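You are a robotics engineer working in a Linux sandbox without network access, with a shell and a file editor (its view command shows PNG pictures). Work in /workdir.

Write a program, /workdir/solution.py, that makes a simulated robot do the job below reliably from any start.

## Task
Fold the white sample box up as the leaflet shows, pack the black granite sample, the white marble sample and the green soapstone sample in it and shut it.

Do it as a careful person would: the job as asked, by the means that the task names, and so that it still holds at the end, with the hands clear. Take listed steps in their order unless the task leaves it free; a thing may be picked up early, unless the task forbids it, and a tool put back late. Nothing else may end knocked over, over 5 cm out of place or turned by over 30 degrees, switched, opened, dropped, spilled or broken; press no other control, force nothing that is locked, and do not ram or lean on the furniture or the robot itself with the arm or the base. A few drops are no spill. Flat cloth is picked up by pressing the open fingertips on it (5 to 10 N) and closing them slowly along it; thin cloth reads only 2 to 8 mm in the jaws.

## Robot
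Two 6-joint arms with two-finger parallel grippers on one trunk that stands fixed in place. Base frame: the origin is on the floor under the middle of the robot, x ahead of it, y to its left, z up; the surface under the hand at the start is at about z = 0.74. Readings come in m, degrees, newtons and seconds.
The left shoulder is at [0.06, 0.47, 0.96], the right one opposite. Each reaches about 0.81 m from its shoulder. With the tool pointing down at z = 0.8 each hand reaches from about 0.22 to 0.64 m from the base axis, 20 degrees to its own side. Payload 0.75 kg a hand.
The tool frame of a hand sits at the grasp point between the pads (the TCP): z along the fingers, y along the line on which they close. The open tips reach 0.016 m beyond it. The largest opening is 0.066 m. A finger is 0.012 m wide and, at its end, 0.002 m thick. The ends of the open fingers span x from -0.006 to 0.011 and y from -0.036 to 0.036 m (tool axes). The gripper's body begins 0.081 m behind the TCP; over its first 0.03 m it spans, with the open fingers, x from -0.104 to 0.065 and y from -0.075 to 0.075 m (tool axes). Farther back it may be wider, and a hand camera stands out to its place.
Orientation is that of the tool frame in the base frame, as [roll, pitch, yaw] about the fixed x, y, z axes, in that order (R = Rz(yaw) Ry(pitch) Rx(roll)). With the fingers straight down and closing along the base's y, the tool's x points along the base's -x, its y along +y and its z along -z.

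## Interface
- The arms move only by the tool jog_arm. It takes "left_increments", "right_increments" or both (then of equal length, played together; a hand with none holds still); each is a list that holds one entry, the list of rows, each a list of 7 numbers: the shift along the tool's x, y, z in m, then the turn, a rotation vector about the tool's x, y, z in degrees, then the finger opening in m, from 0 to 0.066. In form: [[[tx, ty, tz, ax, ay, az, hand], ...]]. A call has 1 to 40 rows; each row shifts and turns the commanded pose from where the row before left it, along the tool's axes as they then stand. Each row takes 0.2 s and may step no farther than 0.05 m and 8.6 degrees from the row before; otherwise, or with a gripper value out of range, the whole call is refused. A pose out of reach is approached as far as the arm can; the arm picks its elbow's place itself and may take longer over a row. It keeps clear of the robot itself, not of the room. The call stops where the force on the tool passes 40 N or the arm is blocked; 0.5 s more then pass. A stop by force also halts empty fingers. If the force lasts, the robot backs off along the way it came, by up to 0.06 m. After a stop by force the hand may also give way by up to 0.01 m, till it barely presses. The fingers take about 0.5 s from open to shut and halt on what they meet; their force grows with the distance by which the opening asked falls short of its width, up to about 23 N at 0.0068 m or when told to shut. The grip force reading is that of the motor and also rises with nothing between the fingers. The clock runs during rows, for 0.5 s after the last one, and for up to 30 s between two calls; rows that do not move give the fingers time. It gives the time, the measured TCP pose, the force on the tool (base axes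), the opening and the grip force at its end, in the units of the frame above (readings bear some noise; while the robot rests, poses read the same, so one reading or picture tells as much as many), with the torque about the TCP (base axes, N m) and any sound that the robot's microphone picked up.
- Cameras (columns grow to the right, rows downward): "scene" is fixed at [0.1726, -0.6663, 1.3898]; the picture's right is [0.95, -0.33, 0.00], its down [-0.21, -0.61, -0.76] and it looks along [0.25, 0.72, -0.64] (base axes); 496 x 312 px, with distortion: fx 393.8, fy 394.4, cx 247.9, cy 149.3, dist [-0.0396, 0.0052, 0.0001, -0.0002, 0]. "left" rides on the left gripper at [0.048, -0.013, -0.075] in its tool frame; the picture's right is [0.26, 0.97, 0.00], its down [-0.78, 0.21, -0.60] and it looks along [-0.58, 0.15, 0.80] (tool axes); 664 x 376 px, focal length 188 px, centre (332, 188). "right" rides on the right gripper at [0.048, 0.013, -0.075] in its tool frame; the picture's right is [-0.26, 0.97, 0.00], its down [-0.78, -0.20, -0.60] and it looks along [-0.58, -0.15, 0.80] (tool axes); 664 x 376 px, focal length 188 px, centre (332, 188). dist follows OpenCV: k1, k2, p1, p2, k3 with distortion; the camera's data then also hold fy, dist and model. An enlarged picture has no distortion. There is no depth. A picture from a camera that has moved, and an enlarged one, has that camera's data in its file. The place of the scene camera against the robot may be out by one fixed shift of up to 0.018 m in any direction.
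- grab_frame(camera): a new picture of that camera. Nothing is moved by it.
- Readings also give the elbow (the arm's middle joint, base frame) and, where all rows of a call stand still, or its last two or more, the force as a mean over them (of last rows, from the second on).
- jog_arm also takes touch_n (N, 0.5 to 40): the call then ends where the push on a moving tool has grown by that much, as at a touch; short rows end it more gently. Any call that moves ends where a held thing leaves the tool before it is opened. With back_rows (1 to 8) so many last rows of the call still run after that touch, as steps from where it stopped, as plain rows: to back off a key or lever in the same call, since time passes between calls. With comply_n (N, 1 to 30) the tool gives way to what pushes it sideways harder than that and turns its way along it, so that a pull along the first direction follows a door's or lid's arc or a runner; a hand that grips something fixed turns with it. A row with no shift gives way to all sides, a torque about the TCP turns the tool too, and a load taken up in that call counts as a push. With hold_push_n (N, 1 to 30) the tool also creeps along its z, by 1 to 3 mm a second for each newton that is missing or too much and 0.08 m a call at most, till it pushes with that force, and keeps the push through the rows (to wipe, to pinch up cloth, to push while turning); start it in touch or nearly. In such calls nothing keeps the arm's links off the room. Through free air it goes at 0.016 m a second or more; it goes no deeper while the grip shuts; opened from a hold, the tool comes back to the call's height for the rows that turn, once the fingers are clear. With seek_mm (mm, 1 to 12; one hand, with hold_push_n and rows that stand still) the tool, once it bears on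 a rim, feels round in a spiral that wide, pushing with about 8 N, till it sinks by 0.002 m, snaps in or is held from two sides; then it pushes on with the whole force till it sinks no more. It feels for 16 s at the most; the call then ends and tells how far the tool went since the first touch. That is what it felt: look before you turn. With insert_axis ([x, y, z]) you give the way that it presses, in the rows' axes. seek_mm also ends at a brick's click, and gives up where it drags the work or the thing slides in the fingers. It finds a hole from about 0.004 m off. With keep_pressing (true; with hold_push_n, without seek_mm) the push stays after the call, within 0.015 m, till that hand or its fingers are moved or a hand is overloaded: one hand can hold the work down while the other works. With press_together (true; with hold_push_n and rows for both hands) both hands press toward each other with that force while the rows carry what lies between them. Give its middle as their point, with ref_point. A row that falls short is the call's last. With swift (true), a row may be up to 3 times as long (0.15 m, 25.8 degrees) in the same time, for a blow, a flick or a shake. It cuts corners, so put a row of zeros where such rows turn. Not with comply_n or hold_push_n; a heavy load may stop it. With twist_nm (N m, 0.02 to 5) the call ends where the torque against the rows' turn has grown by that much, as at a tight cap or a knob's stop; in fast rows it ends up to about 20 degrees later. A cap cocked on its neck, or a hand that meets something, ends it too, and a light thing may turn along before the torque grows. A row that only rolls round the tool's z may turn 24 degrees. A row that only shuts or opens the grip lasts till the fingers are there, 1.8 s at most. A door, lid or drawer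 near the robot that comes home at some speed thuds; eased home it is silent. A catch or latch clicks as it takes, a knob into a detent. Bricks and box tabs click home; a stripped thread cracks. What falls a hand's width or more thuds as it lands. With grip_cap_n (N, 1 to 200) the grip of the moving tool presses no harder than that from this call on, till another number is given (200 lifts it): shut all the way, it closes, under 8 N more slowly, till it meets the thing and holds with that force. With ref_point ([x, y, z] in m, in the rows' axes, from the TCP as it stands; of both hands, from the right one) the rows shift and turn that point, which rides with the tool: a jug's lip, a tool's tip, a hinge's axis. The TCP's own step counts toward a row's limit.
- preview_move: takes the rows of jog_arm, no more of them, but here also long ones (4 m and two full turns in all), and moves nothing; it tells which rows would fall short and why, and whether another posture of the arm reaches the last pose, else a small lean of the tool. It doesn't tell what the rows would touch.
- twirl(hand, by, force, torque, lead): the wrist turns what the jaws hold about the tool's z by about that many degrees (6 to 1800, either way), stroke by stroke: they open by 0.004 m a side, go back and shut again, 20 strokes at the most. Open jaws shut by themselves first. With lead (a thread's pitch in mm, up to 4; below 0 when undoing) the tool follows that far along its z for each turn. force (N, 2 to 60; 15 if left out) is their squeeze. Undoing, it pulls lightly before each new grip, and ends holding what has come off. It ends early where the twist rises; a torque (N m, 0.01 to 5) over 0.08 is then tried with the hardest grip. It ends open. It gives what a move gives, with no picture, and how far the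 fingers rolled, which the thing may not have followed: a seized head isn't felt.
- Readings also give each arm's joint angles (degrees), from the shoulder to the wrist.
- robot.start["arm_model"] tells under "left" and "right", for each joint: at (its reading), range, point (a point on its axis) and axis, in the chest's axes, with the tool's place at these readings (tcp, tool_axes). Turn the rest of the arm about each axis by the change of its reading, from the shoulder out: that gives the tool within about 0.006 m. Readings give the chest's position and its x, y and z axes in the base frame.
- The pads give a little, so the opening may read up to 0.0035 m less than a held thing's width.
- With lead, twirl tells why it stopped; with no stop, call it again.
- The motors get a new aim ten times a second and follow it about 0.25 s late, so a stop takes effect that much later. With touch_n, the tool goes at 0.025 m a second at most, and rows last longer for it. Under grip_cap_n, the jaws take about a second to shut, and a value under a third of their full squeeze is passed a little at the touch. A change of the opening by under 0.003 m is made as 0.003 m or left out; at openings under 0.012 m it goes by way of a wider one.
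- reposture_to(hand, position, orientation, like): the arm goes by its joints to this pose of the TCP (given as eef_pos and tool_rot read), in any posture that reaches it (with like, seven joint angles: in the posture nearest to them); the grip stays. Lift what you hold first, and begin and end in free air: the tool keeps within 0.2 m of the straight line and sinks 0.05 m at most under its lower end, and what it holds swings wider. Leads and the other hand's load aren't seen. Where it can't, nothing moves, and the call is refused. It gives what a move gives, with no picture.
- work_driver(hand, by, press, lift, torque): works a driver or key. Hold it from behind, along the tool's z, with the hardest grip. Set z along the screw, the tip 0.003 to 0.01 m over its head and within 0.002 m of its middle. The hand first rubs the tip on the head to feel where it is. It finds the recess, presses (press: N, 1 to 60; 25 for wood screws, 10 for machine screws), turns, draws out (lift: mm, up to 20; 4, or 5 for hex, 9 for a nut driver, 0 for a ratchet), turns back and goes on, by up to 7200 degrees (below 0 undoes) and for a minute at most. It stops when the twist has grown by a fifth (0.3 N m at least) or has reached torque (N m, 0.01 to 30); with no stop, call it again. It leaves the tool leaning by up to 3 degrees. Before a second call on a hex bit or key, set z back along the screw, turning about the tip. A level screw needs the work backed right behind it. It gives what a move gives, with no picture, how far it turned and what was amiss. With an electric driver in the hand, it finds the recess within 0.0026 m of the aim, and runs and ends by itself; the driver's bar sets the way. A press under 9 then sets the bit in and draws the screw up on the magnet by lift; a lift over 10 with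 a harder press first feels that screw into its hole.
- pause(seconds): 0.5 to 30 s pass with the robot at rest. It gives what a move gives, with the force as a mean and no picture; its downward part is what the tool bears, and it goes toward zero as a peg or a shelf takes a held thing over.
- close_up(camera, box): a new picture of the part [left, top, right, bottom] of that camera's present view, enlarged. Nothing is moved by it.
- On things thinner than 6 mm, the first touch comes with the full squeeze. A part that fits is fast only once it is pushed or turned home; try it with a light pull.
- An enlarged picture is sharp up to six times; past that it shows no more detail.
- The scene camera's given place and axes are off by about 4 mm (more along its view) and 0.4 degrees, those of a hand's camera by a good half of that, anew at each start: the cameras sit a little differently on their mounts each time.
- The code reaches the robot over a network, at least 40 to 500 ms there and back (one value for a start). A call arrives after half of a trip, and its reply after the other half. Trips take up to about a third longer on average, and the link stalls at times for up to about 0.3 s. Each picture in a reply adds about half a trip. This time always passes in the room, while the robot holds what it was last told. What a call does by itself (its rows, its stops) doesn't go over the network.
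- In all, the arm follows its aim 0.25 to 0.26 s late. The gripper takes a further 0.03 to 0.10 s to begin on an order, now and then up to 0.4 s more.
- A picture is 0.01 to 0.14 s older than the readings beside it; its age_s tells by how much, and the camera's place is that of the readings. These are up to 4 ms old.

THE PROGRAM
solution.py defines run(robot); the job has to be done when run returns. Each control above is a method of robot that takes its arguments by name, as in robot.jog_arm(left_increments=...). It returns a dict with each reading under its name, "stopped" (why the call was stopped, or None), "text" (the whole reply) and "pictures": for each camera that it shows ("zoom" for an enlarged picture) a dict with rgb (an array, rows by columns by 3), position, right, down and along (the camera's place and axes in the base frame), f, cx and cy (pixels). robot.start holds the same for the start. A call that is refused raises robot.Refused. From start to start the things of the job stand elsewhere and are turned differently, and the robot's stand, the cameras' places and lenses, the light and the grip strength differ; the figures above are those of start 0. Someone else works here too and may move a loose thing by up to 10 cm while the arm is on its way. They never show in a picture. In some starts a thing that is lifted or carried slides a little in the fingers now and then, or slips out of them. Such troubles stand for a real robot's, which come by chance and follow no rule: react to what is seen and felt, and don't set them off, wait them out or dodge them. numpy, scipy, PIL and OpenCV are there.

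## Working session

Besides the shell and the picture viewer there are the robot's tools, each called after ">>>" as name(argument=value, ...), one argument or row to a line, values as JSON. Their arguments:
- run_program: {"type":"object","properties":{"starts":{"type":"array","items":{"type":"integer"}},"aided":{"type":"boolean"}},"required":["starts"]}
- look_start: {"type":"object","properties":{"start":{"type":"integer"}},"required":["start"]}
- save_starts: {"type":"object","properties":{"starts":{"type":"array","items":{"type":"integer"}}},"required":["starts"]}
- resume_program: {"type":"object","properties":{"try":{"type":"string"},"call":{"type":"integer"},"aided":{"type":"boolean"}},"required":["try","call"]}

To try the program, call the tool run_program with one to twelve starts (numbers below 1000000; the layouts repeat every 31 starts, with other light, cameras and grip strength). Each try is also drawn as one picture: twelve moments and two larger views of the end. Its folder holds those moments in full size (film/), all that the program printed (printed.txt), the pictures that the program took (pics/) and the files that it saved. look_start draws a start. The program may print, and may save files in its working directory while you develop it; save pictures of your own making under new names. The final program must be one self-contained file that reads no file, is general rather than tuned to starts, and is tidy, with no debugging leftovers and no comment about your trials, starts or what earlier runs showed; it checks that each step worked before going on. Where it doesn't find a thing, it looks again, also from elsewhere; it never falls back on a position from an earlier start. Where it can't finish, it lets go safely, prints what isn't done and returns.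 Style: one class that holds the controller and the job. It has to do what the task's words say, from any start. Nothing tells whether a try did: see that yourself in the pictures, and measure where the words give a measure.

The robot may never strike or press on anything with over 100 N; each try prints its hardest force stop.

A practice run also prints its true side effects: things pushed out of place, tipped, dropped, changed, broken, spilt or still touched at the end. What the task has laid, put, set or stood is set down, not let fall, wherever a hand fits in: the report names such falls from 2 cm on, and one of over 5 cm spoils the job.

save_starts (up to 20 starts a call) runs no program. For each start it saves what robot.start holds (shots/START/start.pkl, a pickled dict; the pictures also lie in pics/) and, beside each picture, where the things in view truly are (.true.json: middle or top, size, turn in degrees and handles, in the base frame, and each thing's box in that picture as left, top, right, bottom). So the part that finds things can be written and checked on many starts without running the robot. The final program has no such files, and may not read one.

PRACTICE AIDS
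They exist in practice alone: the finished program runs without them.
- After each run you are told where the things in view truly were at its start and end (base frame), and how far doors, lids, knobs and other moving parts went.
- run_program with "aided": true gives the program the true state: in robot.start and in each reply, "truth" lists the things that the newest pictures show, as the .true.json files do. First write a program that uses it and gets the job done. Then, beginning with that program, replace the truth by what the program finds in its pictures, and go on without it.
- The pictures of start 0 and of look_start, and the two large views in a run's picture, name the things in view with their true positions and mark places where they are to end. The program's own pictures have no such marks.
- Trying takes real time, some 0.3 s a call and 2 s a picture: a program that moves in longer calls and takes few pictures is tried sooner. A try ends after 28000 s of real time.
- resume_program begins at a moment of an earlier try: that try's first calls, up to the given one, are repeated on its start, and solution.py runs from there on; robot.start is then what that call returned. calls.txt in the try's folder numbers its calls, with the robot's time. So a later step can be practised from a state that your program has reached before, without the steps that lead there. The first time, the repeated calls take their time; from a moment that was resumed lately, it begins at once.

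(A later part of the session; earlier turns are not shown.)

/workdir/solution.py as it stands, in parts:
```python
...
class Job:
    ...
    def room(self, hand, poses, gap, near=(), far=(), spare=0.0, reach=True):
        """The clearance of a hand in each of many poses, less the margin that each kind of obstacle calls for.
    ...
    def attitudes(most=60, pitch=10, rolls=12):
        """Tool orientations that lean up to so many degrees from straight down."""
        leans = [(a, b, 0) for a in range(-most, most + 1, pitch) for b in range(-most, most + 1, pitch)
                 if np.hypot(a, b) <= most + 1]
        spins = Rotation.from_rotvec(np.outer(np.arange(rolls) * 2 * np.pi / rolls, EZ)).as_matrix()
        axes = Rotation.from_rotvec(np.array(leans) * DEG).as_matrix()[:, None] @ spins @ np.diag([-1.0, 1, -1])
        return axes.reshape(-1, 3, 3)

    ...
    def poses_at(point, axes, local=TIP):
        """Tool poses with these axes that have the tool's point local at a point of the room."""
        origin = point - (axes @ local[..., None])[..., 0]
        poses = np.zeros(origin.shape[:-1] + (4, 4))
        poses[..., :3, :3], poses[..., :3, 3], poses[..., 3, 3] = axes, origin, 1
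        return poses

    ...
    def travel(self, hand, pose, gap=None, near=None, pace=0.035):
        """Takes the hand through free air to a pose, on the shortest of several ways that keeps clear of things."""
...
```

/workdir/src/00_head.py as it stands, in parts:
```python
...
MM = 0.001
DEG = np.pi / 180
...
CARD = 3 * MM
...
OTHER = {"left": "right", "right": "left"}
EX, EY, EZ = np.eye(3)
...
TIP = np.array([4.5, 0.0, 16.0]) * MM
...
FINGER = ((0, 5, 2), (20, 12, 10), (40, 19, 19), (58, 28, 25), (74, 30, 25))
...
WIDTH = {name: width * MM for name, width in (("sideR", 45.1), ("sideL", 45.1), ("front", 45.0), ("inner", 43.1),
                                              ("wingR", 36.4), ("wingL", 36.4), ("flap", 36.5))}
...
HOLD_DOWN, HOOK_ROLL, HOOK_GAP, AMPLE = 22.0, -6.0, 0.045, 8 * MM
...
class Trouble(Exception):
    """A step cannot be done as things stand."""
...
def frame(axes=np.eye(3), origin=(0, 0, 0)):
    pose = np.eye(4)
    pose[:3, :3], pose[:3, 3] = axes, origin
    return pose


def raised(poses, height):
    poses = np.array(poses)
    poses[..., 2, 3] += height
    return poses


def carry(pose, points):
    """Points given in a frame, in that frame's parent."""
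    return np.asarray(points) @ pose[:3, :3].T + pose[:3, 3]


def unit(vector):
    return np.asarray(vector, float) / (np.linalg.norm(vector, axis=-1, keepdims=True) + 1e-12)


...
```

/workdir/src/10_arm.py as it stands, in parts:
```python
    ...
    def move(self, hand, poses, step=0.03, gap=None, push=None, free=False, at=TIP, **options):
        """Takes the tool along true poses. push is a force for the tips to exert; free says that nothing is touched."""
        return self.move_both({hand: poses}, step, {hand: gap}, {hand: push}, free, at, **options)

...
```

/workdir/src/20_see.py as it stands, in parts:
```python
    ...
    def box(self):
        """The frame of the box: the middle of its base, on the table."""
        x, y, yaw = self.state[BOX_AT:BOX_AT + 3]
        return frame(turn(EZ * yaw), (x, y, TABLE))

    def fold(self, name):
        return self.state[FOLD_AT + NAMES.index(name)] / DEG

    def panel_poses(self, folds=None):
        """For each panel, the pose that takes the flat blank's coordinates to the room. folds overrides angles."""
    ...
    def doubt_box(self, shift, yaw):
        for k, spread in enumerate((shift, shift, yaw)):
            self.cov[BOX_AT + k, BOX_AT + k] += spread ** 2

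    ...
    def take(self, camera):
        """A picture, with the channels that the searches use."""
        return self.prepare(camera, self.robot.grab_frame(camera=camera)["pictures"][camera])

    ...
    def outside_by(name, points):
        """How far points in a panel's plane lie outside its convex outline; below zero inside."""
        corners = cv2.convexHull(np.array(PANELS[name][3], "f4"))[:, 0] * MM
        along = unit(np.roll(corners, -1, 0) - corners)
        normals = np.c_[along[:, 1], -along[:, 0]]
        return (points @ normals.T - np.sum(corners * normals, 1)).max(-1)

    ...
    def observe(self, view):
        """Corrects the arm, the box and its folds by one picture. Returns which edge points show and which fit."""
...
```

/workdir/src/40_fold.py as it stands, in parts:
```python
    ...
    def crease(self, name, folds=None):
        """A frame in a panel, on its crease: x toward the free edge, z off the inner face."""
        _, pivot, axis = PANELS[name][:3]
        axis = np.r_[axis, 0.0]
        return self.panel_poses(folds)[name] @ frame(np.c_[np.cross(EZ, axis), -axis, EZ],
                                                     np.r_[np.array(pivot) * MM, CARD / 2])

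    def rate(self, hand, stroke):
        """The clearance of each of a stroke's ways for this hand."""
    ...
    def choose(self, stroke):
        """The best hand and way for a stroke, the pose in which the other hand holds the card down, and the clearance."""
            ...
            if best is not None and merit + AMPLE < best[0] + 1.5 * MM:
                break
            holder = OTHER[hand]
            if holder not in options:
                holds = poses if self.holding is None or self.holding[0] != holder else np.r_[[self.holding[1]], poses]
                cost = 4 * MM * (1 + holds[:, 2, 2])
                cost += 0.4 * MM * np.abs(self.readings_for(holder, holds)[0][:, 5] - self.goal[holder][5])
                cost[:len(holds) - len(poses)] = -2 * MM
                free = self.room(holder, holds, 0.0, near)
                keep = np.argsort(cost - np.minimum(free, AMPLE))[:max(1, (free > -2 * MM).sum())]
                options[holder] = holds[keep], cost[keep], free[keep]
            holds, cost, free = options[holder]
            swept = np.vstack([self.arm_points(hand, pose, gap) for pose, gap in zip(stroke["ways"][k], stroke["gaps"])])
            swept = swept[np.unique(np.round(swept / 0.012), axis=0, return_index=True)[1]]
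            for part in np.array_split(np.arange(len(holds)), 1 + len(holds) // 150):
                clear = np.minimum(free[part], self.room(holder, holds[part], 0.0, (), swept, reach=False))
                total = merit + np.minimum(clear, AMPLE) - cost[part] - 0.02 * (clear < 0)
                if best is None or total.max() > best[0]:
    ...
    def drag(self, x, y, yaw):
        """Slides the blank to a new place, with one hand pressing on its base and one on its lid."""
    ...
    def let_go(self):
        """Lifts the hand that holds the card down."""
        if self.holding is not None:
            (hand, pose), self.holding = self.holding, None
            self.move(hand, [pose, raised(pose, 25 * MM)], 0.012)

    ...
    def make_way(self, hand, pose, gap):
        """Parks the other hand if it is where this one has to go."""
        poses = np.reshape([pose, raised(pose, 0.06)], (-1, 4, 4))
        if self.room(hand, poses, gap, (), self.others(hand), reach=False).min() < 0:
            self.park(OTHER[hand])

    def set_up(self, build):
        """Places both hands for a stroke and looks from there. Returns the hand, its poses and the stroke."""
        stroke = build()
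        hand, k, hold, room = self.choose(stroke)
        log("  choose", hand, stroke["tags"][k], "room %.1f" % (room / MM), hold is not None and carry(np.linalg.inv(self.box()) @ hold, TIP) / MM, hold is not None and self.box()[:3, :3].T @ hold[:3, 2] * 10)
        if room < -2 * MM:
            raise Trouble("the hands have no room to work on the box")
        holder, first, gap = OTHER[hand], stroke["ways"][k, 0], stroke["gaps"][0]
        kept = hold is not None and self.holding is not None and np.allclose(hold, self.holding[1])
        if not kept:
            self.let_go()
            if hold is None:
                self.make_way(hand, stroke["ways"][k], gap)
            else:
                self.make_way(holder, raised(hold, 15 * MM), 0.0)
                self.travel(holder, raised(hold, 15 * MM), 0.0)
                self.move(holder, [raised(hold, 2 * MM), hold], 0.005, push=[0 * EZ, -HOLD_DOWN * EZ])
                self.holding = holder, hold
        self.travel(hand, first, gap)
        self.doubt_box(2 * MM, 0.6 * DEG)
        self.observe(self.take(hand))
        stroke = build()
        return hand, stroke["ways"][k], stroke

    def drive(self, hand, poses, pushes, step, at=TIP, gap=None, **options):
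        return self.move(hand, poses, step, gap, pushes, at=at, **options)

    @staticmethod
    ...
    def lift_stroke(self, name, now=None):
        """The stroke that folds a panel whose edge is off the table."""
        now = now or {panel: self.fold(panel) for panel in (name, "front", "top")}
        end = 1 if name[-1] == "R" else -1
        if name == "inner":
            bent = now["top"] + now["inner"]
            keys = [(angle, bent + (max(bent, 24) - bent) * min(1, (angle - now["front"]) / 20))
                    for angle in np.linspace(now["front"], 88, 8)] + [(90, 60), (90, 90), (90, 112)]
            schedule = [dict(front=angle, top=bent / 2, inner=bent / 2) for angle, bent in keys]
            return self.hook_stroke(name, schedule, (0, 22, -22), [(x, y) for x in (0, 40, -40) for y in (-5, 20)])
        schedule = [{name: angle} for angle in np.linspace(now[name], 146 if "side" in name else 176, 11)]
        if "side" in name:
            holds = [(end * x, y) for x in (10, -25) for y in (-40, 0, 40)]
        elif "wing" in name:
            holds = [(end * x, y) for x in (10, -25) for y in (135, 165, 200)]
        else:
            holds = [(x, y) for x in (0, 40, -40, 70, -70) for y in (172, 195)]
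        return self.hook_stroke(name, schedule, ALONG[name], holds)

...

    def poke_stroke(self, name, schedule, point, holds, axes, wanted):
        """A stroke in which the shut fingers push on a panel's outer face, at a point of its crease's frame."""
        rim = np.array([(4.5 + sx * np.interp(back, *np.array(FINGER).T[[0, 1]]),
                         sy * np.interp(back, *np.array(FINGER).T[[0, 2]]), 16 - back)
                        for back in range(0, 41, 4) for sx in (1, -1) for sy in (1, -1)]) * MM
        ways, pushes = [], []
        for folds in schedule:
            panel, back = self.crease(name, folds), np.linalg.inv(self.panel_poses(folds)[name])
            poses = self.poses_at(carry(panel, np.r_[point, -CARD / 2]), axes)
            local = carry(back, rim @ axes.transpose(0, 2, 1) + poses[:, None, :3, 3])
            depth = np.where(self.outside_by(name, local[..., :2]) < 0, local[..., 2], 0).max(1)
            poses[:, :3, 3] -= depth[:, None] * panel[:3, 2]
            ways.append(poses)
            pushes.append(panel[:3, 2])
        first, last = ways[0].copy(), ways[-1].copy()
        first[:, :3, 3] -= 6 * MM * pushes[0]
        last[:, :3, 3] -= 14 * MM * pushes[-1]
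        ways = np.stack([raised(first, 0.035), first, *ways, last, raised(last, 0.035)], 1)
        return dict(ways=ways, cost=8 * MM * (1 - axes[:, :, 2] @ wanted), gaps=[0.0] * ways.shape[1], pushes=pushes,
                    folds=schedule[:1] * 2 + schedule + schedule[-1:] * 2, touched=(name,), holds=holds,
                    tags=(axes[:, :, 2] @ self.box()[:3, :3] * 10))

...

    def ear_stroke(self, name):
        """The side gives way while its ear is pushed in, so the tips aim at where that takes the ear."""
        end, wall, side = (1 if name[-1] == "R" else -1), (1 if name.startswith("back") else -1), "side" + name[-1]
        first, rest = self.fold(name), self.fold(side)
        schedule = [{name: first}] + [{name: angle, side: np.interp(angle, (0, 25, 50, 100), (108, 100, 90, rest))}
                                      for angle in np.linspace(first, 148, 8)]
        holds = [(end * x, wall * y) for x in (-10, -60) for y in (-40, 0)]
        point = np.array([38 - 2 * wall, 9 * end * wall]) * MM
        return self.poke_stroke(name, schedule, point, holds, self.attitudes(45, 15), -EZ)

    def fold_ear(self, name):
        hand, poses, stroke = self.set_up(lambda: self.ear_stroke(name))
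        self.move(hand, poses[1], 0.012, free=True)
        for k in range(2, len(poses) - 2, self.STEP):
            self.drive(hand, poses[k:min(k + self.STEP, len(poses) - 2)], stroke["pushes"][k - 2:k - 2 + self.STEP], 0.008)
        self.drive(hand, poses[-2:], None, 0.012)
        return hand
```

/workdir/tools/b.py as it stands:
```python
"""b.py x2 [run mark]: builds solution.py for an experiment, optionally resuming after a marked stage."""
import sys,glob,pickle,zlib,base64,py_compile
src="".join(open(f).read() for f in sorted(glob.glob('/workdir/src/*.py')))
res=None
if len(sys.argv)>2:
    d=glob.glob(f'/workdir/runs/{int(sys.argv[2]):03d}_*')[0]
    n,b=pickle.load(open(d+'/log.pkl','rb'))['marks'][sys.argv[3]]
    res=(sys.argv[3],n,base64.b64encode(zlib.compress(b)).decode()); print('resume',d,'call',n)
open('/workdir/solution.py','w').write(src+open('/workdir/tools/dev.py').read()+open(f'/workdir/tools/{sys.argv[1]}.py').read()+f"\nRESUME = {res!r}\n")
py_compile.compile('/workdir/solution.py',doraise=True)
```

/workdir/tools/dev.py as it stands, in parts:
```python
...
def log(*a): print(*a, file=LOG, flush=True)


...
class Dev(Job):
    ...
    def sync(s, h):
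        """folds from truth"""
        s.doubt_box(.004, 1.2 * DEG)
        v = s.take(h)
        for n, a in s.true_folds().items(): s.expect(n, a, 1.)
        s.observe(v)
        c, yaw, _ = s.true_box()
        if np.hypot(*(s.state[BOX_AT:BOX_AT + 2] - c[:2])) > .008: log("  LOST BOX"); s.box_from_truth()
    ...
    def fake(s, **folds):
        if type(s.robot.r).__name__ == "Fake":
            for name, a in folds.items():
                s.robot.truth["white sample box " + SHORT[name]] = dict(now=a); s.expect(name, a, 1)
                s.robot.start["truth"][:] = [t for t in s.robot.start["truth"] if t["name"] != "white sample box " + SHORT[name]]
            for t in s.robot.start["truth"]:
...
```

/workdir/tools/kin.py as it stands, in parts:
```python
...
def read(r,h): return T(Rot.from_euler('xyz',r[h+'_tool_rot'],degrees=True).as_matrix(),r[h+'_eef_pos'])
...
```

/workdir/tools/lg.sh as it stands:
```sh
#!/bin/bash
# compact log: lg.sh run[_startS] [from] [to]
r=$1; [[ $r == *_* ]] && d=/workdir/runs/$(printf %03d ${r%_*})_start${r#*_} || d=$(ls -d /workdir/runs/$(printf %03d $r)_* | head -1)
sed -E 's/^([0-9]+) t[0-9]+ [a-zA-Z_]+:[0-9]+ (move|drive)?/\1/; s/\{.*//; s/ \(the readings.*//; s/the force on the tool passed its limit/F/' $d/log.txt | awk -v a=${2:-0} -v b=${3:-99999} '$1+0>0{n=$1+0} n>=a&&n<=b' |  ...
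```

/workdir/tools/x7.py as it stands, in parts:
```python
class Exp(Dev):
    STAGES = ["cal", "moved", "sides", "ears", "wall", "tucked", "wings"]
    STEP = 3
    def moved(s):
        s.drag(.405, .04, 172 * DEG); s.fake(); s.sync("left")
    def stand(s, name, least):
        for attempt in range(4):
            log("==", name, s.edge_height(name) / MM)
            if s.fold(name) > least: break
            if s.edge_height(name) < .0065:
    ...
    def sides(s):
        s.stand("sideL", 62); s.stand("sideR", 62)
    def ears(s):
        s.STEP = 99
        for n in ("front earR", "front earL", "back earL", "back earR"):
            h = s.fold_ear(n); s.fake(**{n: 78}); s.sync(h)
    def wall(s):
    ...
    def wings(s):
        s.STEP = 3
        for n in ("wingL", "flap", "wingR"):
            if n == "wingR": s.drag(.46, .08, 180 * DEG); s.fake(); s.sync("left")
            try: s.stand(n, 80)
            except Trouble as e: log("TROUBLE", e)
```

```bash
cd /workdir && tools/lg.sh 30 222 310 | cut -c1-120
```

```text
222 R tip 40,55,26 miss 0,1,-2 F -2,-4,-5 g0.0 box 405,26,159 
 roll -2.5 grip 0.1 force 29
 roll -2.5 grip 0.1 force 32
229set_gap R tip -112,195,2 miss 3,-0,0 F -3,-0,18 g62.7 box 406,26,159 
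230 R tip -112,194,6 miss 1,-1,-0 F -8,-6,23 g62.1 wingL=12.7 
 roll 4.8 grip 13.2 force 33
231 R tip -111,194,11 miss 1,-1,0 F -9,-7,23 g60.3 wingL=29.4 
 roll 14.8 grip 13.5 force 34
232 R tip -104,194,15 miss 4,-1,-1 F -6,-5,24 g49.9 wingL=11.6 
 roll 26.0 grip 0.0 force 35
233 R tip -108,194,20 miss -1,-1,3 F -1,1,-1 g65.5 box 405,26,159 
== wingL 7.550695960588771
 choose right (-12, 0, -1, 0) room 8.9 [ 25. 135. 3.] [-4.5 0.4 -8.9]
242 R tip -119,191,4 miss 1,-4,1 F -12,-8,-3 g45.5 wingL=10.4 
243 R tip -105,192,28 miss -2,-3,1 F -11,-9,-5 g45.5 wingL=54.7 box 405,25,159 
244 R tip -92,194,31 miss -7,-1,3 F -11,-8,-0 g29.6 wingL=92.0 
245 R tip -82,193,18 miss -5,-2,5 F -4,-0,7 g14.0 wingL=140.9 
246 R tip -79,193,13 miss -3,-2,7 F 0,1,12 g13.5 wingL=156.8 
247 R tip -79,195,41 miss -3,0,-3 F -1,-2,-5 g10.9 wingL=81.2 
== wingL 37.564181411613774
== flap 0.8693850821500648
 choose right (0, 0, 1, 0) room 17.5 False False
249 L tip 24,134,22 miss -1,-0,-6 F -11,12,-6 g0.0 box 406,24,159 
 roll -2.7 grip 0.0 force 23
256set_gap R tip 1,258,1 miss 1,-0,-0 F 0,7,22 g59.3 box 405,22,159 
257 R tip 1,257,6 miss 1,2,0 F 2,10,23 g58.8 flap=12.7 
 roll 5.1 grip 14.1 force 24
258 R tip 1,255,11 miss 1,2,-0 F 4,15,27 g57.2 flap=27.7 box 405,23,159 
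 roll 14.9 grip 13.4 force 21
259 R tip 1,249,14 miss 1,-1,-2 F 4,14,25 g46.5 flap=15.7 box 405,22,159 
 roll 26.6 grip 0.0 force 20
260 R tip -0,250,19 miss -0,0,3 F 4,11,7 g64.7 box 408,27,159 
261 R tip -2,250,45 miss -2,-0,-1 F 1,-2,-6 g65.5 box 408,28,159 
== flap 8.52469517250709
 choose right (35, -9, 1, 0) room 9.5 [ 70. 172. 3.] [-3.3 3. -8.9]
265 L tip 70,172,5 miss -0,0,2 F -0,1,20 g0.0 box 408,27,159 
269 R tip -30,262,5 miss 1,-1,1 F 4,12,5 g45.5 flap=14.8 
270 R tip -33,248,24 miss -2,3,-2 F 4,12,0 g45.5 flap=48.9 box 406,31,160 
271 R tip -32,231,28 miss -2,4,0 F 4,13,6 g29.6 flap=90.8 box 406,32,160 
272 R tip -32,219,16 miss -1,-1,4 F 3,8,8 g13.8 flap=147.7 
273 R tip -32,216,10 miss -1,-3,4 F 3,5,8 g13.5 flap=165.5 
274 R tip -31,220,42 miss -0,1,-2 F 1,-1,-5 g10.9 flap=84.7 
== flap 37.417685434064204
276 L tip 72,173,21 miss 1,-2,-7 F -5,6,-5 g0.0 box 406,31,160 
280drag L tip -28,-88,3 miss -6,-3,0 F -5,5,11 g0.0 R tip -87,110,2 miss 5,-3,-1 F 13,14,18 g0.0 box 460,77,173 
== wingR 0.5865515516680908
 choose right (12, 0, 1, 0) room 22.4 False False
 roll -2.9 grip 0.5 force 24
288set_gap R tip 117,195,1 miss 2,0,-0 F 6,3,22 g56.4 box 459,77,173 
289 R tip 116,195,5 miss 4,0,-1 F 10,7,27 g55.9 wingR=11.6 
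 roll 4.8 grip 12.8 force 22
290 R tip 115,195,10 miss 4,0,-1 F 13,11,25 g54.6 wingR=27.3 
 roll 15.0 grip 13.5 force 21
291 R tip 111,194,13 miss 3,-1,-3 F 13,9,23 g42.6 wingR=14.4 box 460,77,173 
 roll 26.3 grip 0.0 force 22
292 R tip 113,191,19 miss 5,-4,2 F 7,4,6 g65.0 box 467,80,173 
== wingR 10.915217919496012
 choose right (12, 0, 1, 0) room 11.6 [-25. 135. 3.] [-2.6 5.6 -7.9]
302 R tip 107,194,24 miss 4,-1,-3 F 5,-0,-6 g45.5 wingR=52.3 
303 R tip 88,192,29 miss 3,-3,1 F 10,9,3 g29.6 wingR=102.1 
304 R tip 76,192,16 miss -1,-3,2 F 4,4,6 g13.8 wingR=153.1 
305 R tip 74,192,8 miss -2,-3,2 F 4,6,6 g13.3 wingR=169.3 
306 R tip 78,194,41 miss 2,-1,-3 F 0,0,-5 g13.5 wingR=87.0 
== wingR 37.942799599388735
```

```bash
cd /workdir && python3 - <<'E'
p='src/40_fold.py'; s=open(p).read()
s=s.replace("""np.linspace(now[name], 146 if "side" in name else 176, 11)]""","""np.linspace(now[name], 174, 11)]""")
s=s.replace("""                free = self.room(holder, holds, 0.0, near)
""","""                if "backed" in stroke:
                    cost += 1.5 * np.abs(self.room(holder, holds, 0.0, stroke["backed"], reach=False) + 2.5 * MM)
                free = self.room(holder, holds, 0.0, near)
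""")
a=s.index("    def ear_stroke"); b=s.index("    def fold_ear")
s=s[:a]+'''    def ear_stroke(self, name):
        """The tips push an ear round, while the holding hand stands close inside the side and keeps it upright."""
        end, wall, side = (1 if name[-1] == "R" else -1), (1 if name.startswith("back") else -1), "side" + name[-1]
        first, rest = self.fold(name), min(self.fold(side), 88)
        schedule = [{name: first}] + [{name: angle, side: np.interp(angle, (0, 50, 110, 165), (92, 90, rest, rest - 8))}
                                      for angle in np.linspace(first, 165, 9)]
        holds = [(end * x, -wall * y) for x in (80, 87, 94, 100) for y in (25, 48)]
        stroke = self.poke_stroke(name, schedule, np.array([37 - 2 * wall, 2 * end * wall]) * MM, holds,
                                  self.attitudes(45, 15), -EZ)
        rim = [(WIDTH[side], along * MM, CARD / 2) for along in range(-64, 65, 8)]
        return dict(stroke, backed=carry(self.crease(side, {side: 97}), rim))

'''+s[b:]
open(p,'w').write(s)
p='tools/x7.py'; s=open(p).read()
s=s.replace('''        s.stand("sideL", 62); s.stand("sideR", 62)
    def ears(s):
''','''        s.stand("sideL", 62); s.stand("sideR", 62)
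    def more(s):
        s.stand("sideL", 78); s.stand("sideR", 78)
    def ears(s):
''').replace('"sides", "ears", "wall", "tucked", "wings"]','"sides", "more", "ears", "wall", "tucked"]').replace('s.STEP = 99','s.STEP = 3')
open(p,'w').write(s)
E
python3 tools/b.py x7 29 sides && time python3 tools/fake.py 26 && grep -E "choose|==|TROUB" /tmp/log.txt | cut -c1-170
```

```text
resume /workdir/runs/029_start26 call 96
MARK more 123
TROUBLE the hands have no room to work on the box
== sideL 43.282576471888596
  choose right (-50, 9, -1, 0) room 8.3 [ 25. -40.   3.] [-2.6  1.3 -9.6]
== sideL 46.520177053507524
== sideR 44.05208082960055
  choose left (0, 0, -1, 0) room 10.4 [-25.  40.   3.] [ 3.6 -5.  -7.9]
== sideR 46.520177053507524
  choose left [ 1.7  3.2 -9.3] room 4.4 [87. 48.  3.] [ 1.2 -3.9 -9.1]
  choose left [-3.2  1.7 -9.3] room 4.2 [-80.  25.   3.] [-0.1 -6.1 -7.9]
  choose right [-1.7 -3.2 -9.3] room 1.1 [-80. -25.   3.] [-1.2  3.9 -9.1]
  choose right [ 6.  -3.1 -7.4] room -4.3 [ 80. -25.   3.] [ 0.7  4.5 -8.9]
TROUBLE the hands have no room to work on the box
real	0m13.161s
user	0m13.364s
sys	0m0.472s
```

```bash
cd /workdir && python3 - <<'E'
p='tools/x7.py'; s=open(p).read()
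s=s.replace('''        s.stand("sideL", 78); s.stand("sideR", 78)
''','''        s.stand("sideL", 78); s.drag(.435, .06, 182 * DEG); s.fake(); s.sync("left"); s.stand("sideR", 78)
''')
open(p,'w').write(s)
E
python3 tools/b.py x7 29 sides && time python3 tools/fake.py 26 && grep -E "choose|==|TROUB" /tmp/log.txt | cut -c1-170; cat tools/r2.py
```

```text
resume /workdir/runs/029_start26 call 96
MARK more 129
TROUBLE the hands have no room to work on the box
== sideL 43.282576471888596
  choose right (-50, 9, -1, 0) room 8.3 [ 25. -40.   3.] [-2.6  1.3 -9.6]
== sideL 46.520177053507524
== sideR 44.05208082960055
  choose left (0, 0, -1, 0) room 7.1 [-25.  40.   3.] [-0.2 -5.9 -8.1]
== sideR 46.520177053507524
  choose left [-0.1 -2.6 -9.7] room 0.7 [-25.  40.   3.] [-0.2 -5.9 -8.1]
  choose left [-2.5  2.6 -9.3] room 3.9 [-94.  48.   3.] [-2.2 -4.  -8.9]
  choose right [-2.6 -4.9 -8.3] room 0.4 [-94. -48.   3.] [-2.1  0.1 -9.8]
  choose right [ 2.6 -0.1 -9.7] room -8.1 [ 94. -48.   3.] [ 2.1  5.8 -7.9]
TROUBLE the hands have no room to work on the box
"""reach table per stroke"""
import sys,runpy,numpy as np,os
sys.path.insert(0,'/workdir/tools'); from fake import Fake
os.chdir('/tmp'); G=runpy.run_path('/workdir/solution.py'); globals().update(G)
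j=G['Dev'](Fake(26))
def setf(d):
    j.state[FOLD_AT:]=0
    for n,a in d.items(): j.expect(n,a,1)
S={'sideR':75,'sideL':75}; E=dict(S,**{n:77 for n in NAMES if 'ear' in n}); T=dict(E,sideR=90,sideL=90,front=90,top=90,inner=90)
def both(n): return [lambda:j.lift_stroke(n,True),lambda:j.lift_stroke(n,False)]
J={'sideR':({},both('sideR')),'sideL':({},both('sideL')),'earsR':(S,[lambda:j.ear_stroke('front earR'),lambda:j.ear_stroke('back earR')]),
 'earsL':(S,[lambda:j.ear_stroke('front earL'),lambda:j.ear_stroke('back earL')]),'front':(E,both('inner')),'tuck':(dict(E,front=47,top=25,inner=25),[j.tuck_stroke]),
 'wingR':(T,both('wingR')),'wingL':(T,both('wingL')),'flap':(T,both('flap'))}
xs=np.arange(.32,.481,.02); ys=(-.05,0,.05,.1,.15,.2)
for yaw in map(int,sys.argv[1:]):
    print('yaw',yaw,' x=.32...48'); print('     '+' '.join(f'{n:9s}' for n in J))
    for y in ys:
        o=f'{y:4.2f} '
        for n,(f,bs) in J.items():
            setf(f)
            for x in xs:
                j.state[BOX_AT:BOX_AT+3]=x,y,yaw*DEG
                ok={h:True for h in HANDS}; good=True
                for b in bs:
                    st=b(); r={h:j.rate(h,st).max()>0.001 for h in HANDS}
                    good&=any(r.values()); ok={h:ok[h] and r[h] for h in HANDS}
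                o+='.' if not good else 'B' if all(ok.values()) else 'l' if ok['left'] else 'r' if ok['right'] else 'm'
            o+=' '
        print(o,flush=True)
real	0m11.236s
user	0m12.876s
sys	0m0.367s
```

```bash
cd /workdir && python3 - <<'E'
p='src/40_fold.py'; s=open(p).read()
s=s.replace("""                                  self.attitudes(45, 15), -EZ)
""","""                                  self.attitudes(48, 12), self.box()[:3, :3] @ unit((0, -0.55 * wall, -1)))
""")
s=s.replace("cost=8 * MM * (1 - axes[:, :, 2] @ wanted)","cost=10 * MM * np.linalg.norm(axes[:, :, 2] - wanted, axis=1)")
open(p,'w').write(s)
E
python3 tools/b.py x7 29 sides && time python3 tools/fake.py 26 && grep -E "choose|==|TROUB" /tmp/log.txt | cut -c1-170
```

```text
resume /workdir/runs/029_start26 call 96
MARK more 129
MARK ears 178
MARK wall 210
MARK tucked 230
== sideL 43.282576471888596
  choose right (-50, 9, -1, 0) room 8.3 [ 25. -40.   3.] [-2.6  1.3 -9.6]
== sideL 46.520177053507524
== sideR 44.05208082960055
  choose left (0, 0, -1, 0) room 7.1 [-25.  40.   3.] [-0.2 -5.9 -8.1]
== sideR 46.520177053507524
  choose left [ 2.2  4.  -8.9] room 4.0 [80. 25.  3.] [ 1.7 -5.9 -7.9]
  choose left [ 0.1  4.1 -9.1] room 3.8 [-94.  48.   3.] [-2.2 -4.  -8.9]
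  choose right [-4.1 -3.8 -8.3] room 0.4 [-94. -48.   3.] [-2.1  0.1 -9.8]
  choose right [ 3.6 -5.8 -7.3] room 3.0 [ 94. -25.   3.] [ 2.1  2.  -9.6]
== inner 0.32831587399362316
  choose left (0, 0, 1, 0) room 18.1 False False
== inner 9.984179418690008
  choose left (0, 9, 1, 0) room 3.9 [40. 20.  3.] [-0.2 -5.9 -8.1]
== inner 83.9347496861479
  choose left (0, 0, 1) room 8.7 [-0. 55.  3.] [-2.2 -4.  -8.9]
real	0m14.993s
user	0m16.591s
sys	0m0.331s
```

>>> resume_program(
  try="029_start26",
  call=96,
  aided=true,
)

```text
start 26: the program ran to its end; ended at 320 s after 54 calls; force stops 0; side effects: sample box is still touched; picture: runs/031_start26/film.png
truly, at the start (base frame, m): white sample box middle [0.445, 0.015, 0.741], turned 162.0 degrees; black granite sample middle [0.326, 0.271, 0.749], turned -24.0 degrees; white sample box inside top [0.444, 0.013, 0.743], turned 162.0 degrees; white marble sample middle [0.517, 0.353, 0.749], turned 175.0 degrees; green soapstone sample middle [0.361, -0.307, 0.749], turned -71.0 degrees; white sample box right front ear middle [0.348, 0.149, 0.741], turned to -0.0 degrees (shut 90.0, open 0.0); white sample box right back ear middle [0.288, -0.032, 0.741], turned to 0.0 degrees (shut 90.0, open 0.0); white sample box back wall middle [0.415, -0.075, 0.741], turned to -0.0 degrees (shut 90.0, open 0.0); white sample box right lid wing middle [0.268, -0.122, 0.741], turned to 0.0 degrees (shut 90.0, open 0.0); white sample box lid middle [0.387, -0.159, 0.741], turned to -0.0 degrees (shut 90.0, open 0.0); white sample box inner wall middle [0.491, 0.153, 0.741], turned to 0.0 degrees (shut 90.0, open 0.0); white sample box wall top middle [0.483, 0.129, 0.741], turned to -0.0 degrees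 (shut 90.0, open 0.0); white sample box front wall middle [0.475, 0.104, 0.741], turned to -0.0 degrees (shut 90.0, open 0.0); white sample box right side middle [0.317, 0.057, 0.741], turned to 0.0 degrees (shut 90.0, open 0.0); white sample box lid flap middle [0.36, -0.239, 0.741], turned to 0.0 degrees (shut 90.0, open 0.0); white sample box left lid wing middle [0.503, -0.201, 0.741], turned to 0.0 degrees (shut 90.0, open 0.0)
truly, at the end (base frame, m): white sample box middle [0.447, 0.044, 0.741], turned 156.0 degrees; black granite sample middle [0.324, 0.272, 0.749], turned -27.0 degrees; white sample box inside top [0.446, 0.042, 0.743], turned 156.0 degrees; white marble sample middle [0.517, 0.353, 0.749], turned 175.0 degrees; green soapstone sample middle [0.361, -0.307, 0.749], turned -71.0 degrees; white sample box left back ear middle [0.515, -0.089, 0.763], turned to -1.2 degrees (shut 90.0, open 0.0); white sample box left side middle [0.553, -0.004, 0.764], turned to 78.7 degrees (shut 90.0, open 0.0); white sample box left front ear middle [0.593, 0.084, 0.763], turned to -1.2 degrees (shut 90.0, open 0.0); white sample box back wall middle [0.408, -0.042, 0.742], turned to 0.1 degrees (shut 90.0, open 0.0); white sample box left lid wing middle [0.484, -0.177, 0.742], turned to 0.1 degrees (shut 90.0, open 0.0); white sample box inner wall middle [0.507, 0.176, 0.744], turned to 1.4 degrees (shut 90.0, open 0.0); white sample box wall top middle [0.496, 0.153, 0.742], turned to 1.1 degrees (shut 90.0, open 0.0); white sample box front wall middle [0.486, 0.13, 0.742], turned to 0.9 degrees (shut 90.0, open 0.0); white sample box lid middle [0.372, -0.123, 0.742], turned to -0.2 degrees (shut 90.0, open 0.0); white sample box right front ear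 middle [0.394, 0.139, 0.768], turned to 96.2 degrees (shut 90.0, open 0.0); white sample box right side middle [0.342, 0.091, 0.764], turned to 80.8 degrees (shut 90.0, open 0.0)
truly, parts that move: white sample box right front ear turns from 90 (shut) to 0 (open) degrees: -0 at the start, -65.6 to 172 on the way, 96.2 at the end; white sample box right back ear turns from 90 (shut) to 0 (open) degrees: 0 at the start, -65.6 to 0 on the way, -33.7 at the end; white sample box back wall turns from 90 (shut) to 0 (open) degrees: -0 at the start, -0 to 1 on the way, 0.1 at the end; white sample box right lid wing turns from 90 (shut) to 0 (open) degrees: 0 at the start, 0 to 0.1 on the way, 0.1 at the end; white sample box lid turns from 90 (shut) to 0 (open) degrees: -0 at the start, -0.2 to -0 on the way, -0.2 at the end; white sample box inner wall turns from 90 (shut) to 0 (open) degrees: 0 at the start, 0 to 1.4 on the way, 1.4 at the end; white sample box wall top turns from 90 (shut) to 0 (open) degrees: -0 at the start, -0 to 2.8 on the way, 1.1 at the end; white sample box front wall turns from 90 (shut) to 0 (open) degrees: -0 at the start, -3.9 to 1 on the way, 0.9 at the end
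MARK more 132
TROUBLE the left hand cannot reach along its way
```

```bash
cd /workdir && tools/lg.sh 31 96 325 | cut -c1-130
```

```text
97 R tip -26,44,19 miss -0,4,-9 F -2,-5,-6 g0.0 sideR=71.9 sideL=69.8 front earL=-1.3 back earL=-1.3 box 387,43,162 
104 R tip -93,43,28 miss 13,-3,-7 F -12,-15,-4 g42.4 sideL=85.7 box 387,42,162 
105 R tip -88,46,31 miss 3,1,-7 F -13,-17,-3 g32.5 sideL=108.8 
106 R tip -81,47,27 miss -2,2,-3 F -12,-16,-1 g22.6 sideL=132.5 
107 R tip -84,46,24 miss -11,1,10 F -6,-2,10 g13.8 sideL=137.9 front earL=-7.1 back earL=-7.1 
109 R tip -83,50,39 miss -10,5,-7 F 5,8,0 g11.2 sideL=124.9 front earL=-1.2 back earL=-1.2 !! stopped in row 5 (right hand): the h
== sideL 39.19086406386474
111 L tip 13,-34,54 miss -13,6,26 F 1,-1,-5 g0.0 sideL=93.3 box 372,52,157 
112travel R tip -48,379,215 miss 3,5,1 F -5,-5,2 g10.9 sideL=79.2 box 368,50,156 
116drag L tip -41,-64,10 miss -13,-10,7 F 12,-6,2 g0.0 R tip -97,144,3 miss 2,-0,0 F 9,8,14 g0.0 box 438,64,166 
117drag L tip -37,-50,60 miss -9,4,17 F -2,1,-5 g0.0 R tip -99,146,41 miss 0,2,-2 F 1,-0,-5 g0.0 box 439,64,166 
 LOST BOX
== sideR 43.63622123740707
 choose left (0, 0, -1, 0) room 9.8 [-25. 40. 3.] [ 1.4 -5.7 -8.1]
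125 L tip 96,3,42 miss -9,3,7 F 6,-4,0 g42.1 sideR=83.0 
126 L tip 86,4,43 miss -4,4,6 F 9,-6,2 g32.0 sideR=106.3 
127 L tip 74,5,35 miss -5,5,6 F 10,-6,4 g22.6 sideR=132.7 
128 L tip 70,5,28 miss -3,5,15 F 13,-9,17 g13.0 sideR=147.3 front earR=-27.6 back earR=-27.5 
129 L tip 67,6,21 miss -5,6,14 F 9,-8,13 g12.5 sideR=158.0 front earR=-65.6 back earR=-65.6 
130 L tip 72,5,46 miss -0,5,1 F -2,1,-5 g12.0 sideR=85.0 front earR=-33.7 back earR=-33.7 box 440,64,166 
== sideR 46.261457519989776
 choose left [ 1. 4.4 -8.9] room 5.8 [87. 48. 3.] [ 1.4 -5.7 -8.1]
133 R tip -24,43,21 miss -0,1,-7 F -8,-12,-6 g0.0 box 440,65,166 
140 L tip 134,-99,26 miss -0,5,2 F 4,-0,3 g0.0 front earR=-6.1 
141 L tip 81,-95,25 miss 1,-3,1 F 13,-10,6 g0.0 front=-3.9 top=2.8 back=1.0 sideR=98.7 front earR=33.8 box 444,55,161 tilt1 
142 L tip 82,-39,30 miss -4,3,3 F -7,1,-3 g0.0 front=1.0 top=1.1 inner=1.4 back=0.1 sideR=80.6 front earR=172.0 box 448,40,154 
143 L tip 85,-39,31 miss -16,-7,5 F -13,-1,-3 g0.0 box 447,43,156 
144 L tip 86,-37,61 miss -1,-1,-3 F 1,-1,-5 g0.0 front earR=96.5 box 447,44,156 
 choose left [-3.8 4.8 -7.9] room 7.3 [-94. 48. 3.] [-2.4 -5.1 -8.3]
TROUBLE the left hand cannot reach along its way
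```

```bash
cd /workdir && python3 - <<'E'
p='src/40_fold.py'; s=open(p).read()
s=s.replace("""np.linspace(now[name], 174, 11)]""","""np.linspace(now[name], 146 if "side" in name else 178, 11)]""")
s=s.replace("""                if "backed" in stroke:
                    cost += 1.5 * np.abs(self.room(holder, holds, 0.0, stroke["backed"], reach=False) + 2.5 * MM)
""","")
a=s.index("    def poke_stroke"); b=s.index("    def fold_ear")
s=s[:a]+'''    def touch(self, name, folds, point, axes):
        """Poses in which the shut fingers touch a panel's outer face with their tips by a point of its crease's frame.

        Also returns where on the panel they touch, in that frame.
        """
        rim = np.array([(4.5 + sx * np.interp(back, *np.array(FINGER).T[[0, 1]]),
                         sy * np.interp(back, *np.array(FINGER).T[[0, 2]]), 16 - back)
                        for back in range(0, 57, 2) for sx in (1, -1) for sy in (1, -1)]) * MM
        panel = self.crease(name, folds)
        poses = self.poses_at(carry(panel, np.r_[point, -CARD / 2]), axes)
        rim = rim @ axes.transpose(0, 2, 1) + poses[:, None, :3, 3]
        local = carry(np.linalg.inv(self.panel_poses(folds)[name]), rim)
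        depth = np.where(self.outside_by(name, local[..., :2]) < 0, local[..., 2], -1)
        poses[:, :3, 3] -= depth.max(1).clip(0)[:, None] * panel[:3, 2]
        return poses, carry(np.linalg.inv(panel), rim[np.arange(len(rim)), depth.argmax(1)])

    def poke_stroke(self, name, schedule, points, axes):
        """A stroke in which the shut fingers push a panel through a schedule of folds."""
        ways = [self.touch(name, folds, point, axes)[0] for folds, point in zip(schedule, points)]
        pushes = [self.crease(name, folds)[:3, 2] for folds in schedule]
        first, last = ways[0].copy(), ways[-1].copy()
        first[:, :3, 3] -= 6 * MM * pushes[0]
        last[:, :3, 3] -= 14 * MM * pushes[-1]
        ways = np.stack([raised(first, 0.04), first, *ways, last, raised(last, 0.035)], 1)
        return dict(ways=ways, gaps=[0.0] * ways.shape[1], pushes=pushes, touched=(name,),
                    folds=schedule[:1] * 2 + schedule + schedule[-1:] * 2, tags=(axes[:, :, 2] @ self.box()[:3, :3] * 10))

    def ear_stroke(self, name):
        """The tips push an ear round, at first low down and far out, where that tips its side the least."""
        end, wall, side = (1 if name[-1] == "R" else -1), (1 if name.startswith("back") else -1), "side" + name[-1]
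        first, rest, axes = self.fold(name), self.fold(side), self.attitudes(60, 12)
        angles = np.linspace(first, 150, 9)
        schedule = [{name: first}] + [{name: angle, side: np.interp(angle, (0, 45, 90, 150), (86, 84, rest, rest - 8))}
                                      for angle in angles]
        points = [(np.interp(angle, (45, 90), (44, 38)) - 3 * wall, end * wall * np.interp(angle, (30, 75), (11, 5)))
                  for angle in np.r_[first, angles]]
        stroke = self.poke_stroke(name, schedule, np.array(points) * MM, axes)
        contact = self.touch(name, {name: 15, side: 86}, np.array(points[0]) * MM, axes)[1]
        tipping = (23.5 * MM - end * wall * contact[:, 1]) / contact[:, 0]
        stroke["tags"] = np.c_[stroke["tags"], 10 * tipping]
        return dict(stroke, cost=20 * MM * tipping.clip(0.3) + 6 * MM * (1 + axes[:, 2, 2]),
                    holds=[(end * x, wall * y) for x in (0, -35) for y in (-30, 0)])

'''+s[b:]
a=s.index("    def set_up"); b=s.index("    def drive")
s=s[:a]+'''    def set_up(self, build):
        """Places both hands for a stroke and looks from there. Returns the hand, its poses and the stroke."""
        for _ in range(3):
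            stroke = build()
            hand, k, hold, room = self.choose(stroke)
            log("  choose", hand, stroke["tags"][k], "room %.1f" % (room / MM), hold is not None and carry(np.linalg.inv(self.box()) @ hold, TIP) / MM, hold is not None and self.box()[:3, :3].T @ hold[:3, 2] * 10)
            if room < -2 * MM:
                break
            holder, first, gap = OTHER[hand], stroke["ways"][k, 0], stroke["gaps"][0]
            if hold is None:
                self.let_go()
                self.make_way(hand, stroke["ways"][k], gap)
            elif self.holding is None or not np.allclose(hold, self.holding[1]):
                self.let_go()
                self.make_way(holder, raised(hold, 15 * MM), 0.0)
                self.travel(holder, raised(hold, 15 * MM), 0.0)
                self.move(holder, [raised(hold, 2 * MM), hold], 0.005, push=[0 * EZ, -HOLD_DOWN * EZ])
                self.holding = holder, hold
            self.travel(hand, first, gap)
            self.doubt_box(2 * MM, 0.6 * DEG)
            self.observe(self.take(hand))
            stroke = build()
            if self.rate(hand, dict(stroke, ways=stroke["ways"][k:k + 1]))[0] > -4 * MM:
                return hand, stroke["ways"][k], stroke
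        raise Trouble("the hands have no room to work on the box")

'''+s[b:]
open(p,'w').write(s)
p='tools/x7.py'; s=open(p).read()
s=s.replace('''s.stand("sideL", 78); s.drag(.435, .06, 182 * DEG); s.fake(); s.sync("left"); s.stand("sideR", 78)''','''s.drag(.43, .06, 180 * DEG); s.fake(); s.sync("left")''').replace("s.STEP = 3\n        for n in (\"front earR\"","s.STEP = 2\n        for n in (\"front earR\"")
open(p,'w').write(s)
E
python3 tools/b.py x7 29 sides && time python3 tools/fake.py 26 && grep -E "choose|==|TROUB" /tmp/log.txt | cut -c1-170
```

```text
resume /workdir/runs/029_start26 call 96
MARK more 104
MARK ears 156
MARK wall 189
MARK tucked 209
  choose left [-0.   4.1 -9.1  3.3] room 12.0 [-35.  30.   3.] [ 0.  -4.1 -9.1]
  choose left [-0.   5.9 -8.1  2.8] room 15.0 [35. 30.  3.] [-2.1 -0.  -9.8]
  choose right [-1.9 -5.8 -7.9  4.1] room 7.3 [ 35. -30.   3.] [-2.1 -0.  -9.8]
  choose right [ 0.  -5.9 -8.1  3.1] room 9.5 [-35. -30.   3.] [-0.   2.1 -9.8]
== inner 0.32831587399362316
  choose left (0, 0, 1, 0) room 18.1 False False
== inner 9.984179418690008
  choose left (0, 18, 1, 0) room 8.3 [40. 20.  3.] [-5.9 -0.  -8.1]
== inner 83.9347496861479
  choose left (0, 0, 1) room 10.6 [-0. 55.  3.] [-2.  -4.  -8.9]
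real	0m11.873s
user	0m12.956s
sys	0m1.044s
```

>>> resume_program(
  try="029_start26",
  call=96,
  aided=true,
)

```text
start 26: the program ran to its end; ended at 473 s after 136 calls; force stops 0; side effects: sample box is still touched; sample box inner is still touched; picture: runs/032_start26/film.png
truly, at the start (base frame, m): white sample box middle [0.445, 0.015, 0.741], turned 162.0 degrees; black granite sample middle [0.326, 0.271, 0.749], turned -24.0 degrees; white sample box inside top [0.444, 0.013, 0.743], turned 162.0 degrees; white marble sample middle [0.517, 0.353, 0.749], turned 175.0 degrees; green soapstone sample middle [0.361, -0.307, 0.749], turned -71.0 degrees; white sample box right front ear middle [0.348, 0.149, 0.741], turned to -0.0 degrees (shut 90.0, open 0.0); white sample box right back ear middle [0.288, -0.032, 0.741], turned to 0.0 degrees (shut 90.0, open 0.0); white sample box back wall middle [0.415, -0.075, 0.741], turned to -0.0 degrees (shut 90.0, open 0.0); white sample box right lid wing middle [0.268, -0.122, 0.741], turned to 0.0 degrees (shut 90.0, open 0.0); white sample box lid middle [0.387, -0.159, 0.741], turned to -0.0 degrees (shut 90.0, open 0.0); white sample box inner wall middle [0.491, 0.153, 0.741], turned to 0.0 degrees (shut 90.0, open 0.0); white sample box wall top middle [0.483, 0.129, 0.741], turned to -0.0 degrees (shut 90.0, open 0.0); white sample box front wall middle [0.475, 0.104, 0.741], turned to -0.0 degrees (shut 90.0, open 0.0); white sample box right side middle [0.317, 0.057, 0.741], turned to 0.0 degrees (shut 90.0, open 0.0); white sample box lid flap middle [0.36, -0.239, 0.741], turned to 0.0 degrees (shut 90.0, open 0.0); white sample box left lid wing middle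 [0.503, -0.201, 0.741], turned to 0.0 degrees (shut 90.0, open 0.0)
truly, at the end (base frame, m): white sample box middle [0.43, 0.031, 0.741], turned 171.0 degrees; black granite sample middle [0.324, 0.272, 0.749], turned -27.0 degrees; white sample box inside top [0.429, 0.029, 0.743], turned 171.0 degrees; white marble sample middle [0.517, 0.353, 0.749], turned 175.0 degrees; green soapstone sample middle [0.361, -0.307, 0.749], turned -71.0 degrees; white sample box inner wall middle [0.444, 0.125, 0.81], turned to 12.4 degrees (shut 90.0, open 0.0); white sample box wall top middle [0.444, 0.122, 0.785], turned to 9.6 degrees (shut 90.0, open 0.0); white sample box front wall middle [0.442, 0.112, 0.762], turned to 63.7 degrees (shut 90.0, open 0.0); white sample box back wall middle [0.415, -0.062, 0.741], turned to 0.0 degrees (shut 90.0, open 0.0); white sample box left back ear middle [0.52, -0.058, 0.774], turned to 76.5 degrees (shut 90.0, open 0.0); white sample box left side middle [0.552, 0.012, 0.76], turned to 55.7 degrees (shut 90.0, open 0.0); white sample box right front ear middle [0.341, 0.117, 0.776], turned to 84.7 degrees (shut 90.0, open 0.0); white sample box left front ear middle [0.54, 0.086, 0.776], turned to 83.5 degrees (shut 90.0, open 0.0); white sample box lid middle [0.401, -0.15, 0.741], turned to -0.0 degrees (shut 90.0, open 0.0); white sample box right back ear middle [0.317, -0.024, 0.774], turned to 82.3 degrees (shut 90.0, open 0.0); white sample box right side middle [0.307, 0.05, 0.76], turned to 56.3 degrees (shut 90.0, open 0.0)
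truly, parts that move: white sample box right front ear turns from 90 (shut) to 0 (open) degrees: -0 at the start, -0.8 to 151 on the way, 84.7 at the end; white sample box right back ear turns from 90 (shut) to 0 (open) degrees: 0 at the start, -0.8 to 160 on the way, 82.3 at the end; white sample box back wall turns from 90 (shut) to 0 (open) degrees: -0 at the start, -0 to -0 on the way, 0 at the end; white sample box right lid wing turns from 90 (shut) to 0 (open) degrees: 0 at the start, 0 to 0.2 on the way, 0.2 at the end; white sample box lid turns from 90 (shut) to 0 (open) degrees: -0 at the start, -0 to -0 on the way, -0 at the end; white sample box inner wall turns from 90 (shut) to 0 (open) degrees: 0 at the start, 0 to 34.1 on the way, 12.4 at the end; white sample box wall top turns from 90 (shut) to 0 (open) degrees: -0 at the start, -0 to 29.8 on the way, 9.6 at the end; white sample box front wall turns from 90 (shut) to 0 (open) degrees: -0 at the start, -0.1 to 112.1 on the way, 63.7 at the end
MARK more 105
MARK ears 161
MARK wall 211
MARK tucked 232
```

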